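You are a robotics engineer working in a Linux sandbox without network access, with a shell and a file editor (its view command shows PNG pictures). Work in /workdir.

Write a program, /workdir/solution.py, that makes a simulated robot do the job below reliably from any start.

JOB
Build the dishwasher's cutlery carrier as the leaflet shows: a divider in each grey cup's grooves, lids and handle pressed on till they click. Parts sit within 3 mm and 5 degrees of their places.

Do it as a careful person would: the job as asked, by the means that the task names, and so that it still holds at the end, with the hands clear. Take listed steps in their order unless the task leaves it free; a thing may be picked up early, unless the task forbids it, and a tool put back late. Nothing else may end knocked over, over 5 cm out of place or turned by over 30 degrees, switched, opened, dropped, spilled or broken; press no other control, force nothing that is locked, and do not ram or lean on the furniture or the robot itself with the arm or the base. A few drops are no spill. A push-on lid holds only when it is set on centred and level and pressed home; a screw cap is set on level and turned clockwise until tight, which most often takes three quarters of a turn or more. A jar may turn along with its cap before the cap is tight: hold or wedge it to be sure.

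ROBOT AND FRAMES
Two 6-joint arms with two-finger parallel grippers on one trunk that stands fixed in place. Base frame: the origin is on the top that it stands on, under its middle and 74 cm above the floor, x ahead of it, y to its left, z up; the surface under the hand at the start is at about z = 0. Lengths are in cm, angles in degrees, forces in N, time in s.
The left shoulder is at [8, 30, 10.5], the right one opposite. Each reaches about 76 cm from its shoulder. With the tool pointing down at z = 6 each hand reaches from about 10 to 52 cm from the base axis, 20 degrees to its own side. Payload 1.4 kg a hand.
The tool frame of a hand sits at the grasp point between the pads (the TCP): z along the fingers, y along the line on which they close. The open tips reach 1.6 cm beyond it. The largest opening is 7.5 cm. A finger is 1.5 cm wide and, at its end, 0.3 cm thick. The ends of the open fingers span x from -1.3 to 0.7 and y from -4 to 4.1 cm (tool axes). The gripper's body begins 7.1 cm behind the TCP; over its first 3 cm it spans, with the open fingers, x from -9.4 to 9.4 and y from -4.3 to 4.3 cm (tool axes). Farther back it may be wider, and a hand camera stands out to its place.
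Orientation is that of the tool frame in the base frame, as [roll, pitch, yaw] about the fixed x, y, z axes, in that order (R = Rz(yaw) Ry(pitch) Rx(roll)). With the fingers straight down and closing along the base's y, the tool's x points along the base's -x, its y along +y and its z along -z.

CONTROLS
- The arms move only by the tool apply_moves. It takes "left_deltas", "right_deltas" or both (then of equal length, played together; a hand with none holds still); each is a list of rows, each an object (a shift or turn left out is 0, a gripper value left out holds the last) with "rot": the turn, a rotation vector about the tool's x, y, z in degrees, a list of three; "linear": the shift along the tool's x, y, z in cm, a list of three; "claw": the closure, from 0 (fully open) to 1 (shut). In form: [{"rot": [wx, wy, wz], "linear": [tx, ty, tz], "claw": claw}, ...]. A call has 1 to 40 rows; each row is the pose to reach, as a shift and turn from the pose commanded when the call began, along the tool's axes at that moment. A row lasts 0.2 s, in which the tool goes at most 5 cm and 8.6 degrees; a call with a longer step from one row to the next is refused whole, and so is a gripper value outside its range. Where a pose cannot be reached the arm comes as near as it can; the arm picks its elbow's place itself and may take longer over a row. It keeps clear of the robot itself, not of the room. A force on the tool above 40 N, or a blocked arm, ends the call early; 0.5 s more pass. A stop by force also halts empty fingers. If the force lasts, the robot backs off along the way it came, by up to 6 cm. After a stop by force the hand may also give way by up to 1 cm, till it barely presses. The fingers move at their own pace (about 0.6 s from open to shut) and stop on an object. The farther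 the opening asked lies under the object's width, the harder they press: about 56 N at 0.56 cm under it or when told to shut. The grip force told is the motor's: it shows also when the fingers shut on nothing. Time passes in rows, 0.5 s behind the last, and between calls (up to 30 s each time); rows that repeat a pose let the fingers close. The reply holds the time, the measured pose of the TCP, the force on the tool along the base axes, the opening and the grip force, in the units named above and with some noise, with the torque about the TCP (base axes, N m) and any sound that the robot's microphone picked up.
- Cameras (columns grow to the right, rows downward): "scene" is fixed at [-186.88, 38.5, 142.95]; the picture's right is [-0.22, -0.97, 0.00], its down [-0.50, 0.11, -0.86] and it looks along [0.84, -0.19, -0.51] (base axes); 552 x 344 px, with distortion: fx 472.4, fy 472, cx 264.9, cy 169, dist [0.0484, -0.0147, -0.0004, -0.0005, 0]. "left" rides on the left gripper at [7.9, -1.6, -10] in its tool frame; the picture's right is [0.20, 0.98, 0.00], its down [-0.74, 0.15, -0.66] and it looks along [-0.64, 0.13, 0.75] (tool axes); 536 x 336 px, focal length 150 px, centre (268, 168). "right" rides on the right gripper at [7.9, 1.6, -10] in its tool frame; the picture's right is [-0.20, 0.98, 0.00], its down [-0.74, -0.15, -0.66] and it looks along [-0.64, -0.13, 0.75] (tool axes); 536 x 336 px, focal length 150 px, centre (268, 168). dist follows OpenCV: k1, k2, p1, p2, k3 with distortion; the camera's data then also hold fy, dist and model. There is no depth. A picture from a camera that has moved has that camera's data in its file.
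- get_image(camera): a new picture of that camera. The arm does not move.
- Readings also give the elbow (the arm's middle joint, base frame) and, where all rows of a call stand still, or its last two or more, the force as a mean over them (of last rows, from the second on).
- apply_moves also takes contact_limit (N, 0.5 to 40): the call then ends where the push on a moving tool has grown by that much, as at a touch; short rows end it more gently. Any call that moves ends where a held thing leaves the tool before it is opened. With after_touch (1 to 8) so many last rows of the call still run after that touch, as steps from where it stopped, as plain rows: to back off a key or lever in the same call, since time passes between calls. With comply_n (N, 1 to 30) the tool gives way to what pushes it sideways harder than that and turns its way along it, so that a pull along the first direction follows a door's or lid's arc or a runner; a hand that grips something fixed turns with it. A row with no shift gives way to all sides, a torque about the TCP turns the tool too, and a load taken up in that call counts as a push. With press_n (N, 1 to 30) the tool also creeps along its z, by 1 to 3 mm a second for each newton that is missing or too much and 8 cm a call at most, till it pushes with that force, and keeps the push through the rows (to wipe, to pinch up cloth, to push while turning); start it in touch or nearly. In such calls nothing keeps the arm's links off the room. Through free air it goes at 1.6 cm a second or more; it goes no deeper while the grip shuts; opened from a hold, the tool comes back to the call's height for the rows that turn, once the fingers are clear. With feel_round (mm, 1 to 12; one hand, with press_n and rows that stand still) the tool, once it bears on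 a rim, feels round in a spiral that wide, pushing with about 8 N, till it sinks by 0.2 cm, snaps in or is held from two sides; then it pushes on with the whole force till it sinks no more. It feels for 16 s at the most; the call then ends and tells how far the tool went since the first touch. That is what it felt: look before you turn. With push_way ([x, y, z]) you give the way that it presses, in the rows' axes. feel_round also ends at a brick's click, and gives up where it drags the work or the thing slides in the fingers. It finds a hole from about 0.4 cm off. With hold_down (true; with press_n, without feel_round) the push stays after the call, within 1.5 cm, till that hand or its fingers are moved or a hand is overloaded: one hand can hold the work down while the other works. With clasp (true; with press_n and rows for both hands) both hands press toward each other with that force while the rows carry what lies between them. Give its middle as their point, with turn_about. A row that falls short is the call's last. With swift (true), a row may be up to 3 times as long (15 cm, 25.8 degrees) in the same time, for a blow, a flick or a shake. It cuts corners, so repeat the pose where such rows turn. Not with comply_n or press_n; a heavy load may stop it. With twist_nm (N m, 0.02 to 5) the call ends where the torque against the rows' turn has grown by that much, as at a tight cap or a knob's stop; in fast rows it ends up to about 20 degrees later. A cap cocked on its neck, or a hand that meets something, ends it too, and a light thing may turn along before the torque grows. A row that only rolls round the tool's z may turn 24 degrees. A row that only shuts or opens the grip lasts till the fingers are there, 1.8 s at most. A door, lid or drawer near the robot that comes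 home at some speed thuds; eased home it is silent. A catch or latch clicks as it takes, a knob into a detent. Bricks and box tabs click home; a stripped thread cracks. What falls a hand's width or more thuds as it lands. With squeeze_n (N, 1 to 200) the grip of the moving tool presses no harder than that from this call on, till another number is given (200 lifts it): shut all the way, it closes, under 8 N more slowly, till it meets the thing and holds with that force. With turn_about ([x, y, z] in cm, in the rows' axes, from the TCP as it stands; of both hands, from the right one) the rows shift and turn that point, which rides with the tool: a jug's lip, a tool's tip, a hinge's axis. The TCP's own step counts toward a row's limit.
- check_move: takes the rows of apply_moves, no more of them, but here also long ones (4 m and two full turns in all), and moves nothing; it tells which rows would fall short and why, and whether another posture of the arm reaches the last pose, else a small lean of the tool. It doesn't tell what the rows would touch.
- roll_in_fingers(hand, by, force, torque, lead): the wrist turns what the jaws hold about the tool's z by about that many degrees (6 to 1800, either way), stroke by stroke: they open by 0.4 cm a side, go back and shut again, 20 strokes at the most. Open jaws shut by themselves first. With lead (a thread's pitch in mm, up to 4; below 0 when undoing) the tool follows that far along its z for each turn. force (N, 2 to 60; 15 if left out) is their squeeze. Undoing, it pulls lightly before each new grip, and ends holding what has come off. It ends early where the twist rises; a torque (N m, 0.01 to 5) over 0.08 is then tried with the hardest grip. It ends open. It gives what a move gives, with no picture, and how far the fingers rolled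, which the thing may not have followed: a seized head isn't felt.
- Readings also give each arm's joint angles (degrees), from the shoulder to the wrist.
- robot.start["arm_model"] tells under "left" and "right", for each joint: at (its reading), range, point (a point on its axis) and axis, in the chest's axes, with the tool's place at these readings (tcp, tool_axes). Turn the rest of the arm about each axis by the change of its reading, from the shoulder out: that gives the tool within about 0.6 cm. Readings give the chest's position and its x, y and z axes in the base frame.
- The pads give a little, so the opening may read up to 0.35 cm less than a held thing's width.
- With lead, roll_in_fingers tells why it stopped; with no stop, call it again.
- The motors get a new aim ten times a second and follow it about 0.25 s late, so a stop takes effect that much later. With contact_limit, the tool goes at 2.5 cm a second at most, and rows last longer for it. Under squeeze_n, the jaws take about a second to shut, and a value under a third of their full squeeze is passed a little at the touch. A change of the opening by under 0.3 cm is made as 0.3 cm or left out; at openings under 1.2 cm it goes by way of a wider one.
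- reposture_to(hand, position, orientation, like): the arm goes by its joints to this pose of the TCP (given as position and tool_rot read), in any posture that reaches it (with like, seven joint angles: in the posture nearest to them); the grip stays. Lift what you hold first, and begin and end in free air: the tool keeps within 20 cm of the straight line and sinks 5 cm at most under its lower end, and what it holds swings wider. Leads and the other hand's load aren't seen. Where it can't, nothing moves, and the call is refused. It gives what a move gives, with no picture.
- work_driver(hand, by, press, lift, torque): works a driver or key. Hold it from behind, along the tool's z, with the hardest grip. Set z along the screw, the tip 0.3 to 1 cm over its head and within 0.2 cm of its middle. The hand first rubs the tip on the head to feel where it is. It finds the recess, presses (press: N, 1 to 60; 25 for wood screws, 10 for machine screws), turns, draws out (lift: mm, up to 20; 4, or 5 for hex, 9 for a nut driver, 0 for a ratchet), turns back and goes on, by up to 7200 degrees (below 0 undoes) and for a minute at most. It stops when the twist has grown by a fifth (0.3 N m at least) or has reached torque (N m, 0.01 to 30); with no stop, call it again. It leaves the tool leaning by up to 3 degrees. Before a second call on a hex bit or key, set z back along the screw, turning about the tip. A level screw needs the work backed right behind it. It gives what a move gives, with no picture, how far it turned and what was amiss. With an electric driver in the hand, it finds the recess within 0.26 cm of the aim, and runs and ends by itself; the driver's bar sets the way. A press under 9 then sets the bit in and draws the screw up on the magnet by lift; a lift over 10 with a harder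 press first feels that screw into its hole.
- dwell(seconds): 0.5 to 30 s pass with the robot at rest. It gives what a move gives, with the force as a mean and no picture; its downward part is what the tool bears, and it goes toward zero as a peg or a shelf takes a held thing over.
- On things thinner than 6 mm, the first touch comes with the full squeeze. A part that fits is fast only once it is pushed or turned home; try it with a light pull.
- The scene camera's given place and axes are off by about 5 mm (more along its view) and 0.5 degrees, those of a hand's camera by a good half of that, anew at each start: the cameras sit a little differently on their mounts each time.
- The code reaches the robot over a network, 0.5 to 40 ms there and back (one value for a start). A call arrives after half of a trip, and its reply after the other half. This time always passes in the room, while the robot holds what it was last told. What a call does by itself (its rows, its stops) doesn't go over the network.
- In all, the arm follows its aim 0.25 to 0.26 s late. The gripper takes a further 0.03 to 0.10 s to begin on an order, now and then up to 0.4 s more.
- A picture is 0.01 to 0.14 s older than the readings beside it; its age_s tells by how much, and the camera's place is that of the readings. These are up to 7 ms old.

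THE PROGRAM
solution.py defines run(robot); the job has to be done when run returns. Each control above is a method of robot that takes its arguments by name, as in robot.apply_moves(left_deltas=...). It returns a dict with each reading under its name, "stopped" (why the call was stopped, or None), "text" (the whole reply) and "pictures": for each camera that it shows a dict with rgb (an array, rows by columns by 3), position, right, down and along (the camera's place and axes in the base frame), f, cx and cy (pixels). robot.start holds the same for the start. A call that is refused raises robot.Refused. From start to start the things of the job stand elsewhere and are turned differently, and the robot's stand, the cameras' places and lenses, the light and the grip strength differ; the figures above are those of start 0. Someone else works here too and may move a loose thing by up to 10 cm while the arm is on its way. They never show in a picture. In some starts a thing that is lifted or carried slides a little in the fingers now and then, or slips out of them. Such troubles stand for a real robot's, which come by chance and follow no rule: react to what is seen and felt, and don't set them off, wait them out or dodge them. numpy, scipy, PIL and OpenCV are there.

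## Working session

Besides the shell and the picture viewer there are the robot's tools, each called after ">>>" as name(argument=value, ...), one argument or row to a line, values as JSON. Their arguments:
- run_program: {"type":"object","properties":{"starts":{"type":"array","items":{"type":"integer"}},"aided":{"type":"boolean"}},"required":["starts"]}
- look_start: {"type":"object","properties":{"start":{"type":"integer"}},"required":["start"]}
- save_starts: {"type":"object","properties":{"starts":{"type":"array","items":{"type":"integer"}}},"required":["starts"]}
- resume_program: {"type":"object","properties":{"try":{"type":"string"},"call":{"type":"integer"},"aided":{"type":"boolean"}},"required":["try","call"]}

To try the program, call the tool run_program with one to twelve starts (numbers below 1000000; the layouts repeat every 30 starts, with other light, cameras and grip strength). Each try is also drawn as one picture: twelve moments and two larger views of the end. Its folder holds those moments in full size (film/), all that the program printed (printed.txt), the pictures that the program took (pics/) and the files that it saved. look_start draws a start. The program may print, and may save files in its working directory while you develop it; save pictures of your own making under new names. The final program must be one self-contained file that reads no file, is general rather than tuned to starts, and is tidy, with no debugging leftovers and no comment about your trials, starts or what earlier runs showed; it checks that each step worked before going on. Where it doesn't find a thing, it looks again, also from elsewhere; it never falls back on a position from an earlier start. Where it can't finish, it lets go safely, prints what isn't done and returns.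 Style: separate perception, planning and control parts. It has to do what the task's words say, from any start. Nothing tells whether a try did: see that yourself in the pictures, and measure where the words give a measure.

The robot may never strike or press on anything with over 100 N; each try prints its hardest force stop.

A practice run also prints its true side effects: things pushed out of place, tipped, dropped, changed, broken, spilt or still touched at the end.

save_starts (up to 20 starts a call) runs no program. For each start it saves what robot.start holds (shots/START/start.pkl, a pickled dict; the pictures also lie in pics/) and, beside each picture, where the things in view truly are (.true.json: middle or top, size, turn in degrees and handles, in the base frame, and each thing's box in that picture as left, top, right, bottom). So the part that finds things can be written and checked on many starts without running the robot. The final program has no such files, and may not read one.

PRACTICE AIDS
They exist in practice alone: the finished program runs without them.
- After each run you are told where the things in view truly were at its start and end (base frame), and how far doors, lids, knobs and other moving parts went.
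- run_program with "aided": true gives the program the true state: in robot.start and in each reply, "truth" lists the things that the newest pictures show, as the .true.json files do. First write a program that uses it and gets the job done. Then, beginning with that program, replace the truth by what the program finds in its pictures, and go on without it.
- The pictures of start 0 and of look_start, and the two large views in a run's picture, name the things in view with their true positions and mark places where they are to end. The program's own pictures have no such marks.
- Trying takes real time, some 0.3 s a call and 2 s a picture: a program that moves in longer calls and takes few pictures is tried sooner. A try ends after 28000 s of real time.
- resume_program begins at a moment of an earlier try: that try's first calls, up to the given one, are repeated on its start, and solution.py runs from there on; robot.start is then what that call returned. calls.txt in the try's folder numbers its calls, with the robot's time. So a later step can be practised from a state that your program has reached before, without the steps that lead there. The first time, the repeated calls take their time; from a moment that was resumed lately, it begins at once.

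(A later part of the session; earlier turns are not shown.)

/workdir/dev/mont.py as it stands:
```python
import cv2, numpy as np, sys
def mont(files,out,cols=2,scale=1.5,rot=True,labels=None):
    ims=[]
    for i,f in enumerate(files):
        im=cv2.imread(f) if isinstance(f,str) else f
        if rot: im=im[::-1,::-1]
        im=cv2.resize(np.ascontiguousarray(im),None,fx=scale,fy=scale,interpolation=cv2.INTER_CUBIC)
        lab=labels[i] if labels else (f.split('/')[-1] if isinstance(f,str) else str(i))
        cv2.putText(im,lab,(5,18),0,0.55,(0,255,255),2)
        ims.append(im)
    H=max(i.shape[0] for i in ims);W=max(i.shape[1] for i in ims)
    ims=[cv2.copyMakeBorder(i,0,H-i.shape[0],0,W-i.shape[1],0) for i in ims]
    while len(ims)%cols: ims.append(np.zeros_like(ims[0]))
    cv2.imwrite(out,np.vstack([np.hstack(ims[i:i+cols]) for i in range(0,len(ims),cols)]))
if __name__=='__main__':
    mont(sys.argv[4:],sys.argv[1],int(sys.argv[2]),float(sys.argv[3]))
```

```bash
cd /workdir; cat src/e_planning.py src/f_control.py; cat dev/util.py dev/build.py
```

```text
# ======================================================================================
# Planning
# ======================================================================================

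class Room:
    """What one arm has to keep clear of, as things stand."""

    FAR = 4.0

    def __init__(self, world, hand, without=(), poses=None):
        """`poses` puts parts elsewhere than they are now; those in `without` are left out."""
        self.hand = hand
        placed = {part: part.pose() for part in world.parts if part.parent is not hand} | (poses or {})
        self.things = [(part.kind, inverse(pose)) for part, pose in placed.items() if part not in without]
        self.things.append((TRUNK, np.eye(4)))
        other = next(h for h in world.hands.values() if h is not hand)
        self.other = arm_balls(other.frames(parked_joints(other.sign)))

    def clearance(self, joints, opening, load=None, floor=0.0):
        """The least gap at each posture, up to FAR. `load` is the held thing's kind and pose in the tool."""
        frames = self.hand.frames(joints)
        centres, radii = arm_balls(frames)
        dots = finger_dots(opening)
        if load:
            dots = np.concatenate([dots, carry(load[1], load[0].dots)])
        points = np.concatenate([centres, carry(frames[-1], dots)], 1).astype(np.float32)
        radii = np.r_[radii, np.zeros(len(dots))]
        gaps = np.minimum(points[..., 2] - radii - floor, self.FAR)
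        gaps[:, :2] = self.FAR
        for kind, to_own in self.things:
            reach = self.FAR + radii[:, None]
            own = carry(np.float32(to_own), points)
            near = np.nonzero(((own > kind.plain.low - reach) & (own < kind.plain.high + reach)).all(2))
            gaps[near] = np.minimum(gaps[near], kind.distance(own[near]) - radii[near[1]])
        apart = np.linalg.norm(points[:, :len(centres[0]):2, None] - np.float32(self.other[0][::2]), axis=3)
        to_other = (apart - radii[:len(centres[0]):2, None] - self.other[1][::2]).min((1, 2)) - 3
        own_base = np.linalg.norm(points[:, 15:] - arm_base(self.hand.sign)[:3, 3], axis=2) - radii[15:] - 7
        return np.minimum.reduce([gaps.min(1), to_other, own_base.min(1)])

    def route(self, start, goal, opening, load, rng):
        """Postures that lead from start to goal through free air, by the shortest way found."""
        def gaps(postures):
            return self.clearance(postures, opening, load, floor=2.5)

        at_start, at_goal = gaps(np.array([start, goal]))

        def free(corners):
            path = np.concatenate([beads_of_joints(a, b) for a, b in zip(corners, corners[1:])])
            from_start, to_goal = (np.abs(path - end).max(1) for end in (start, goal))
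            needed = np.minimum.reduce([at_start - 0.2 + from_start / 15, at_goal - 0.2 + to_goal / 15,
                                        np.full(len(path), 1.5)])
            return np.all(gaps(path[::4]) >= needed[::4]) and np.all(gaps(path) >= needed)

        if free([start, goal]):
            return [start, goal]
        shares = rng.uniform(-0.1, 1.1, (300, 1))
        lifts = rng.uniform(0, 1, (300, 1)) * [0, -25, -10, -25, 0, 0] + rng.normal(0, 1, (300, 6)) * [8, 8, 8, 8, 12, 15]
        vias = np.clip(start + shares * (goal - start) + lifts, JOINT_LOW + 4, JOINT_HIGH - 4)
        vias = vias[gaps(vias) > 1.5]
        options = [[start, via, goal] for via in vias[:60]]
        options += [[start, *sorted(pair, key=lambda via: np.abs(via - start).sum()), goal]
                    for pair in zip(vias, vias[1:])]
        for lift in np.outer((0.4, 0.7, 1.0, 1.5), [0, -20, -5, -20, 0, 0]):
            ends = np.clip([start + lift, goal + lift], JOINT_LOW + 4, JOINT_HIGH - 4)
            options += [[start, ends[0], goal], [start, ends[1], goal], [start, *ends, goal]]
        options.sort(key=lambda corners: np.linalg.norm(np.diff(corners, axis=0) * [1, 1, 1, 0.7, 0.5, 0.3], axis=1).sum())
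        for corners in options:
            if free(corners):
                return corners
        raise Setback(f"no free way for the {self.hand.side} arm")


def beads_of_joints(start, end, step=2.0):
    count = int(np.ceil(np.max(np.abs(end - start) * [1, 1, 1, 0.7, 0.5, 0.4]) / step)) + 1
    return np.linspace(start, end, max(count, 2))


def finger_dots(opening):
    """Points along the edges of both fingers, in the tool frame."""
    return np.concatenate([beads(corners[k], corners[k + 4], 0.6)
                           for corners in finger_corners(opening) for k in range(8)])


def survey_joints(sign, swing, reach=20, height=26, pitch=30):
    """A high posture that looks over the table; swing turns it toward the trunk."""
    joints = solve_joints(sign, pointing_down([6 + reach, 30 * sign, height], 0, pitch))
    joints[0] = swing
    return joints


def parked_joints(sign):
    return survey_joints(sign, -25)


class Grip:
    """A way to hold a part: the tool's pose in the part's axes, and the fingers' opening before and after."""

    def __init__(self, point, facing, pitch, width, opening, cost=0.0):
        self.pose = pointing_down(point, facing, pitch)
        self.width, self.opening, self.pitch = width, opening, pitch
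        self.cost = cost + abs(pitch - 15) / 15


def grips_of(kind):
    """All grips worth trying on a part that stands upright."""
    pitches = (-10, 0, 10, 17, 24, 30, 36, 43, 50)
    if kind in (GREY_CUP, GREEN_CUP):
        ways = [((side * 2.75, 0, 9.3), 90, 0.3, 2.6, 0) for side in (1, -1)]
        ways += [((0, side * 4.35, 9.3), 0, 0.3, 2.6, 0) for side in (1, -1)]
    elif kind is DIVIDER:
        ways = [((0, 0, 8.7), 0, 0.27, 2.2, 0)]
    elif kind is HANDLE:
        ways = [((x, 0, 17.0), 0, 2.35, 5.0, abs(x) / 3) for x in (-3.5, 0, 3.5)]
    else:
        ways = [((0, 0, 2.8), 0, 1.0, 3.2, 0)]
    return [Grip(point, facing + about, pitch, width, opening, cost)
            for point, facing, width, opening, cost in ways for about in (0, 180) for pitch in pitches]


class Move:
    """One arm takes a part with a grip and brings it to a pose."""

    def __init__(self, hand, grip, flip, cost):
        self.hand, self.grip, self.flip, self.cost = hand, grip, flip, cost


def grip_costs(room, kind, pose, grips, heights):
    """What speaks against each grip on a part at `pose`, the tool being raised by each of the heights."""
    tools = np.array([[raised(pose @ grip.pose, height) for height in heights] for grip in grips])
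    joints = room.hand.joints_for(tools)
    limits = joint_room(joints).min(1)
    costs = np.where(limits > 3, 8 / np.maximum(limits, 1) + np.abs(joints[:, 0, 4] - 90) / 40, np.inf)
    for opening in {grip.opening for grip in grips}:
        index = [k for k, grip in enumerate(grips) if grip.opening == opening and costs[k] < np.inf]
        if index:
            gaps = room.clearance(joints[index].reshape(-1, 6), opening).reshape(len(index), -1).min(1)
            costs[index] += np.where(gaps > 0.15, 0.3 / np.maximum(gaps, 0.1), np.inf)
    return costs


def choose_move(world, part, goal, lift):
    """The best single-handed way to bring the part to the goal pose, or None."""
    grips, moves = grips_of(part.kind), []
    for hand in world.hands.values():
        taking = grip_costs(Room(world, hand), part.kind, part.pose(), grips, (0, 2, 4.5))
        room = Room(world, hand, poses={part: goal})
        for flip in (0, 180):
            costs = taking + grip_costs(room, part.kind, goal @ turn("z", flip), grips, (0, lift / 2, lift))
            moves += [Move(hand, grip, flip, cost + grip.cost) for grip, cost in zip(grips, costs) if cost < np.inf]
    return min(moves, key=lambda move: move.cost, default=None)


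# ======================================================================================
# Control
# ======================================================================================

class Arm:
    """Moves one arm and keeps the world's readings up to date."""

    FRICTION = np.array([0.2, 0.25, 0.25, 0.25, 0.3, 0.25])

    def __init__(self, robot, world, side):
        self.robot, self.world, self.side = robot, world, side
        self.hand = world.hands[side]
        self.hand.read(robot.start)
        self.aim, self.trim, self.reply = self.hand.joints, np.zeros(6), robot.start

    def play(self, postures, opening=None, **options):
        """Commands these postures, one to a row. Returns False if the arm was stopped."""
        for first in range(0, len(postures), 40):
            batch = np.array(postures[first:first + 40])
            tools = link_frames(self.hand.sign, np.vstack([self.aim, batch]))[-1]
            rows = [{"linear": twist[:3].tolist(), "rot": np.degrees(twist[3:]).tolist()}
                    for twist in map(to_twist, inverse(tools[0]) @ tools[1:])]
            if opening is not None:
                rows[0]["claw"] = float(1 - opening / OPEN)
            self.reply = self.robot.apply_moves(**{self.side + "_deltas": rows}, **options)
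            for hand in self.world.hands.values():
                hand.read(self.reply)
            self.aim = batch[-1]
            if self.reply["stopped"] or "out of reach" in self.reply["text"]:
                self.aim, self.trim = self.hand.joints, np.zeros(6)
                return False
        return True

    def follow(self, corners, speed=4.0, **options):
        """Runs through postures at up to `speed` cm a row, starting and ending gently."""
        path = np.concatenate([beads_of_joints(a, b, 0.5) for a, b in zip(corners, corners[1:])])
        tools = link_frames(self.hand.sign, path)[-1]
        steps = inverse(tools[:-1]) @ tools[1:]
        turns = np.degrees(Rotation.from_matrix(steps[:, :3, :3]).magnitude())
        rows = np.r_[0, np.cumsum(np.maximum(np.linalg.norm(steps[:, :3, 3], axis=1) / speed, turns / 7.5) + 1e-6)]
        count = int(np.ceil(rows[-1])) + 1 + 2 * (rows[-1] > 0.7)
        paces = np.minimum(np.minimum(np.arange(1, count + 1), np.arange(count, 0, -1) - 0.3) / 2.5, 1)
        marks = np.cumsum(paces) / paces.sum() * rows[-1]
        return self.play(np.stack([np.interp(marks, rows, joint) for joint in path.T], 1), **options)

    def travel(self, goal, opening=None):
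        """Goes to a posture round whatever is in the way."""
        part = self.world.load(self.hand)
        load = part and (part.kind, part.local())
        corners = Room(self.world, self.hand).route(self.hand.joints, goal, max(self.hand.opening, opening or 0),
                                                    load, self.world.rng)
        self.trim = np.zeros(6)
        if not self.follow([self.aim, *corners[1:]], 3.0 if load else 4.0, opening=opening):
            raise Setback(f"the {self.side} arm was stopped on its way")

    def joints_for(self, tool):
        joints = self.hand.joints_for(tool)
        if np.min(joint_room(joints)) < 0.7:
            raise Setback(f"out of the {self.side} arm's reach")
        return joints

    def slide(self, tool, speed=1.5, **options):
        """Takes the tool along a straight line, leading each joint by what its friction holds back."""
        start = self.hand.pose()
        count = int(np.ceil(max(np.divide(gap(start, tool), (1.0, 3.0))) + 1e-6))
        postures = self.joints_for(np.array([between(start, tool, (k + 1) / count) for k in range(count)]))
        leads = self.FRICTION * np.tanh(np.diff(np.vstack([self.hand.joints, postures]), axis=0) / 0.08)
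        return self.follow([self.aim, *(postures + self.trim + leads)], speed, **options)

    def settle(self, tool, within=0.1, point=np.zeros(3), tries=5):
        """Slides to a pose and corrects till a point of the tool lies that near its place."""
        for _ in range(tries):
            if not self.slide(tool):
                raise Setback(f"the {self.side} hand met something")
            self.trim = np.clip(self.trim + 0.5 * (self.joints_for(tool) - self.hand.joints), -1.5, 1.5)
            miss = carry(self.hand.pose(), point[None])[0] - carry(tool, point[None])[0]
            self.misses.append(miss)
            if np.linalg.norm(miss * [1, 1, 0.4]) < within and gap(self.hand.pose(), tool)[1] < 0.6:
                break

    misses = []

    def set_opening(self, opening, **options):
        self.play([self.aim] * 2, opening, **options)

    def force(self):
        return np.array(self.reply[self.side + "_wrist_force"])

    def picture(self):
        picture = Picture(self.robot.get_image(camera=self.side)["pictures"][self.side], self.hand.sign)
        picture.cover_hand(inverse(self.hand.mount()), self.hand.opening)
        return picture

    def look(self, *wanted):
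        return self.world.track(self.hand, self.picture(), wanted)


import os; os.environ['OMP_NUM_THREADS']='1'; os.environ['OPENBLAS_NUM_THREADS']='1'
import sys,pickle,time,numpy as np,cv2
sys.path.insert(0,'/workdir/dev')
from prog import *
from mont import mont
np.set_printoptions(precision=2,suppress=True,linewidth=200)
KIND={'cutlery cup':GREY_CUP,'small-parts cup':GREEN_CUP,'slotted lid':BLUE_LID,'mesh lid':GREEN_LID,'divider':DIVIDER,'carrier frame':FRAME,'carrier handle':HANDLE,'divider stand':DIVIDER_STAND,'handle stand':HANDLE_STAND}
def tpose(t): return shift(*t['centre'][:2],t['foot_top_z'][0])@turn('z',t['yaw'])
def overlay(w,hand,pic,S=3,fits=None,parts=None):
    im=cv2.resize(np.ascontiguousarray((255*(pic.rgb[...,::-1]/255.)**.8).astype(np.uint8)),None,fx=S,fy=S,interpolation=cv2.INTER_CUBIC)
    sc=w.screens(hand)
    for p,(so,T) in sc.items():
        if parts and p not in parts: continue
        e=Edges.in_view(pic,p.kind.fine,T,[v for k,v in sc.items() if k is not p],2000)
        for u,v in (pic.project(carry(T,e.points))+.5)*S-.5: cv2.circle(im,(int(u*8),int(v*8)),6,(0,255,255) if p.parent is hand else (0,0,255),-1,cv2.LINE_AA,3)
    c,_=cv2.findContours(cv2.resize(pic.blind,None,fx=S,fy=S),cv2.RETR_LIST,cv2.CHAIN_APPROX_SIMPLE); cv2.drawContours(im,c,-1,(0,255,0),1)
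    return im
def mkpic(hand,shot):
    p=Picture(shot,hand.sign); p.cover_hand(inverse(hand.mount()),hand.opening); return p
import glob
def build(out='/workdir/dev/prog.py'):
    open(out,'w').write(''.join(open(f).read() for f in sorted(glob.glob('/workdir/src/*.py'))).rstrip()+'\n')
if __name__=='__main__': build()
```

```bash
cd /workdir; cat solution.py; cat dev/t_track.py; cat dev/mont.py dev/showlog.py dev/layouts.py; ls shots/0 shots/0/pics; cat shots/0/pics/*right*.true.json | head -c 2500
```

```text
import sys; sys.path.insert(0,'/workdir/dev')
from expl import *
def run(robot):
    L,R=Arm(robot,'left'),Arm(robot,'right')
    rng=np.random.default_rng(1)
    def see(A,p,yaw,pitch,roll=0,tag='',claw=None):
        if A.go(down(p,yaw,pitch,roll),hold=1,claw=claw,step=4): A.look(tag)
    L.line(down([40,30,22],0,30)); R.line(down([40,-27,22],0,30))
    for p,yaw,pitch in (([40,-15,18],20,15),([30,-10,16],0,0),([30,-10,16],70,5),([25,-2,17],90,15),([35,5,18],60,25),([20,0,20],90,30),([28,-12,22],45,20),([25,-18,15],-20,0),([24,-20,15],45,-5),([33,-12,15],100,0),([33,-12,15],-30,5),([22,8,17],90,25),([38,0,17],30,20)):
        see(R,p,yaw,pitch,tag='cal')
    # small steps
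    R.go(down([25,-5,16],90,20),hold=1); R.look('step')
    q0=ik('right',R.cmd)
    for k,d in enumerate([.3,.6,.9,1.2,1.5,1.2,.9,.6,.3,0,-.3,-.6,-.9,-.6,-.3,0,.3]):
        R.play([fk('right',q0+d)]); 
        if k in (1,4,6,9,12,15): R.look('step')
    for rep in range(3):
        R.play([fk('right',q0+rng.normal(0,2,6))]*2)
        R.play([fk('right',q0+a) for a in (1.2,1.2,-.9,-.9,.6,.6,-.35,-.35,0)]); R.look('dither')
    # left hand seen from the side
    R.go(down([26,-12,15],45,5))
    L.go(down([36,15,16],0,20)); L.go(down([33,3,15],-5,20))
    see(R,[26,-12,15],45,5,tag='hand'); see(R,[30,-11,14],50,5,tag='hand'); see(R,[34,-11,14],120,0,tag='hand')
    R.go(down([35,-25,22],0,30))
    for p,yaw,pitch in (([40,15,18],-20,15),([30,10,16],0,0),([30,10,16],-70,5),([25,2,17],-90,15),([35,-5,18],-60,25),([20,0,20],-90,30),([28,12,22],-45,20),([25,18,15],20,0),([24,20,15],-45,-5),([33,12,15],-100,0),([33,22,15],30,5),([22,-8,17],-90,25),([38,0,17],-30,20)):
        see(L,p,yaw,pitch,tag='cal')
    save()
from util import *
from showlog import pics
from layouts import things
run=sys.argv[1]; s=int(run.split('start')[1])
w=World(); rng=np.random.default_rng(0); tr={}
for t in things(s):
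    if t['name'] in KIND:
        p=w.add(KIND[t['name']],None,tpose(t)@on_table(*rng.normal(0,.4,2),rng.normal(0,2)),spread(.5,.5,.02,.05,.05,3)); tr[p]=tpose(t)
ims=[];cnt={'left':0,'right':0}
for i,e in enumerate(pics(run)):
    h=w.hands[e['h']]; h.read(e['rep']); t0=time.time()
    pic=mkpic(h,e['pic'])
    if cnt[e['h']]<2 and h.opening>7.4: w.measure_mount(h,pic); cnt[e['h']]+=1; pic=mkpic(h,e['pic'])
    T0=h.pose(); fits=w.track(h,pic)
    print(i,e['h'][0],'%.2fs'%(time.time()-t0),'moved %.2f %.2f'%gap(T0,h.pose()),' '.join('%s:%.2f/%d'%(p.kind.name[:2]+p.kind.name[-3:],f.score,f.size) for p,f in fits.items()))
    if i in eval(sys.argv[2]): ims.append(overlay(w,h,pic,2))
for p in w.parts: 
    d=to_twist(p.pose()@inverse(tr[p])); print(p.kind.name,p.pose()[:3,3]-tr[p][:3,3],np.degrees(d[3:]))
for h in w.hands.values(): print(w.state[h.slot].reshape(6,6)*np.array([[1,1,1,57,57,57],[1]*6,[1]*6,[1]*6,[1,1,1,57,57,57],[1,1,1,57,57,57]]))
mont(ims,'m.png',2,1)
import cv2, numpy as np, sys
def mont(files,out,cols=2,scale=1.5,rot=True,labels=None):
    ims=[]
    for i,f in enumerate(files):
        im=cv2.imread(f) if isinstance(f,str) else f
        if rot: im=im[::-1,::-1]
        im=cv2.resize(np.ascontiguousarray(im),None,fx=scale,fy=scale,interpolation=cv2.INTER_CUBIC)
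        lab=labels[i] if labels else (f.split('/')[-1] if isinstance(f,str) else str(i))
        cv2.putText(im,lab,(5,18),0,0.55,(0,255,255),2)
        ims.append(im)
    H=max(i.shape[0] for i in ims);W=max(i.shape[1] for i in ims)
    ims=[cv2.copyMakeBorder(i,0,H-i.shape[0],0,W-i.shape[1],0) for i in ims]
    while len(ims)%cols: ims.append(np.zeros_like(ims[0]))
    cv2.imwrite(out,np.vstack([np.hstack(ims[i:i+cols]) for i in range(0,len(ims),cols)]))
if __name__=='__main__':
    mont(sys.argv[4:],sys.argv[1],int(sys.argv[2]),float(sys.argv[3]))
import sys,pickle,numpy as np
sys.path.insert(0,'/workdir/dev')
from mont import mont
def pics(run): return [e for e in pickle.load(open(f'/workdir/runs/{run}/log.pkl','rb')) if e['kind']=='pic']
if __name__=='__main__':
    P=pics(sys.argv[1]); idx=eval(sys.argv[4]) if len(sys.argv)>4 else range(len(P))
    mont([P[i]['pic']['rgb'][...,::-1] for i in idx],'/workdir/dev/m.png',int(sys.argv[2]),float(sys.argv[3]),labels=[f"{i} {P[i]['tag']}" for i in idx])
import json, pickle, numpy as np, cv2, glob, sys
def things(s):
    out=[]
    for c in ('scene','left','right'):
        for t in json.load(open(f'/workdir/shots/{s}/pics/000_{c}.true.json'))['things']:
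            if not any(o['name']==t['name'] and np.allclose(o['centre'],t['centre'],atol=.2) for o in out): out.append(t)
    return out
if __name__=='__main__':
  for g in range(3):
    tiles=[]
    for s in range(g*10,g*10+10):
        try: T=things(s)
        except Exception as e: print(e); continue
        d=pickle.load(open(f'/workdir/shots/{s}/start.pkl','rb'))
        S=5.5
        im=np.full((int(66*S),int(120*S),3),255,np.uint8)
        P=lambda x,y:(int((60-y)*S),int((60-x)*S))
        for x in range(0,61,10): cv2.line(im,P(x,60),P(x,-60),(230,230,230))
        for y in range(-60,61,10): cv2.line(im,P(-6,y),P(60,y),(230,230,230))
        for t in T:
            a=np.radians(t['yaw']);R=np.array([[np.cos(a),-np.sin(a)],[np.sin(a),np.cos(a)]])
            pts=[np.array(t['centre'][:2])+R@(np.array(t['size'][:2])/2*k) for k in ([1,1],[1,-1],[-1,-1],[-1,1])]
            col={'cutlery cup':(120,120,120),'small-parts cup':(100,160,0),'mesh lid':(100,200,0),'slotted lid':(255,0,0),'carrier frame':(0,0,0),'divider':(0,0,255),'carrier handle':(200,0,200),'divider stand':(0,140,200)}.get(t['name'],(0,220,220))
            cv2.polylines(im,[np.array([P(*p) for p in pts])],True,col,2)
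            cv2.line(im,P(*t['centre'][:2]),P(*(np.array(t['centre'][:2])+R@[2.5,0])),col,1)
        for h in ('left','right'): cv2.circle(im,P(*d[h+'_position'][:2]),4,(0,0,255),-1)
        for y in (30,-30,0): cv2.circle(im,P(6 if y else 0,y),20,(0,0,0),1)
        cv2.putText(im,str(s),(10,30),0,1,(0,0,0),2)
        cv2.rectangle(im,(0,0),(im.shape[1]-1,im.shape[0]-1),(0,0,0))
        tiles.append(im)
    while len(tiles)<12: tiles.append(np.zeros_like(tiles[0]))
    cv2.imwrite(f'/workdir/dev/lay{g}.png',np.vstack([np.hstack(tiles[i:i+3]) for i in range(0,12,3)]))
shots/0:
pics
start.pkl

shots/0/pics:
000_left.json
000_left.png
000_left.true.json
000_right.json
000_right.png
000_right.true.json
000_scene.json
000_scene.png
000_scene.true.json
{"time_s": 0.0, "things": [{"name": "carrier frame", "centre": [20.3, -8.7, 1.8], "size": [29.6, 9.7, 3.6], "yaw": -86.0, "tilt": 0, "foot_top_z": [0.0, 3.6]}, {"name": "cutlery cup", "centre": [7.6, 9.5, 5.0], "size": [5.8, 9.0, 10.0], "yaw": -107.0, "tilt": 0, "foot_top_z": [0.0, 10.0]}, {"name": "divider", "centre": [26.8, -32.7, 5.7], "size": [5.1, 0.3, 8.9], "yaw": 1.0, "tilt": 0, "foot_top_z": [1.2, 10.1], "box": [162, 0, 212, 26]}, {"name": "cutlery cup", "centre": [35.9, 23.6, 5.0], "size": [5.8, 9.0, 10.0], "yaw": 95.0, "tilt": 0, "foot_top_z": [0.0, 10.0]}, {"name": "divider", "centre": [34.6, -32.6, 5.7], "size": [5.1, 0.3, 8.9], "yaw": 1.0, "tilt": 0, "foot_top_z": [1.2, 10.1], "box": [196, 58, 241, 135]}, {"name": "cutlery cup", "centre": [17.6, 25.2, 5.0], "size": [5.8, 9.0, 10.0], "yaw": 44.0, "tilt": 0, "foot_top_z": [0.0, 10.0]}, {"name": "divider", "centre": [42.4, -32.5, 5.7], "size": [5.1, 0.3, 8.9], "yaw": 1.0, "tilt": 0, "foot_top_z": [1.2, 10.1], "box": [238, 125, 258, 190]}, {"name": "small-parts cup", "centre":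 [38.3, 12.2, 5.0], "size": [5.8, 9.0, 10.0], "yaw": 118.0, "tilt": 0, "foot_top_z": [0.0, 10.0]}, {"name": "slotted lid", "centre": [32.6, -23.2, 1.3], "size": [5.8, 9.0, 2.6], "yaw": -93.0, "tilt": 0, "foot_top_z": [0.0, 2.6], "box": [278, 0, 340, 89]}, {"name": "slotted lid", "centre": [38.0, -6.2, 1.3], "size": [5.8, 9.0, 2.6], "yaw": -104.0, "tilt": 0, "foot_top_z": [0.0, 2.6], "box": [411, 0, 531, 97]}, {"name": "slotted lid", "centre": [34.7, -15.1, 1.3], "size": [5.8, 9.0, 2.6], "yaw": -92.0, "tilt": 0, "foot_top_z": [0.0, 2.6], "box": [350, 0, 426, 91]}, {"name": "mesh lid", "centre": [35.9, 2.7, 1.3], "size": [5.8, 9.0, 2.6], "yaw": -87.0, "tilt": 0, "foot_top_z": [0.0, 2.6], "box": [510, 18, 536, 65]}, {"name": "carrier handle", "centre": [30.7, -42.8, 10.1], "size": [28.1, 2.4, 17.8], "yaw": -4.0, "tilt": 0, "foot_top_z": [1.2, 19.0], "box": [0, 164, 198, 281]}, {"name": "divider stand", "centre": [34.6, -32.6, 1.5], "size": [23.0, 6.0, 3.0], "yaw": 1.0, "tilt": 0, "foot_top_z": [0.0, 3.0], "box": [175, 0, 276, 159]}, {"name": "hot handle", "centre": [33.9, 34.0, 1.3], "size": [6.0, 6.0, 2.6], "yaw": -70.0, "tilt": 0, "foot_top_z": [0.0, 2.6]}, {"name": "dome nut", "centre": [41.4, 39.0, 1.1], "size": [3.9, 3.9, 2.2], "yaw": -90.0, "tilt": 0, "foot_top_z": [0.0, 2.2]}]}
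```

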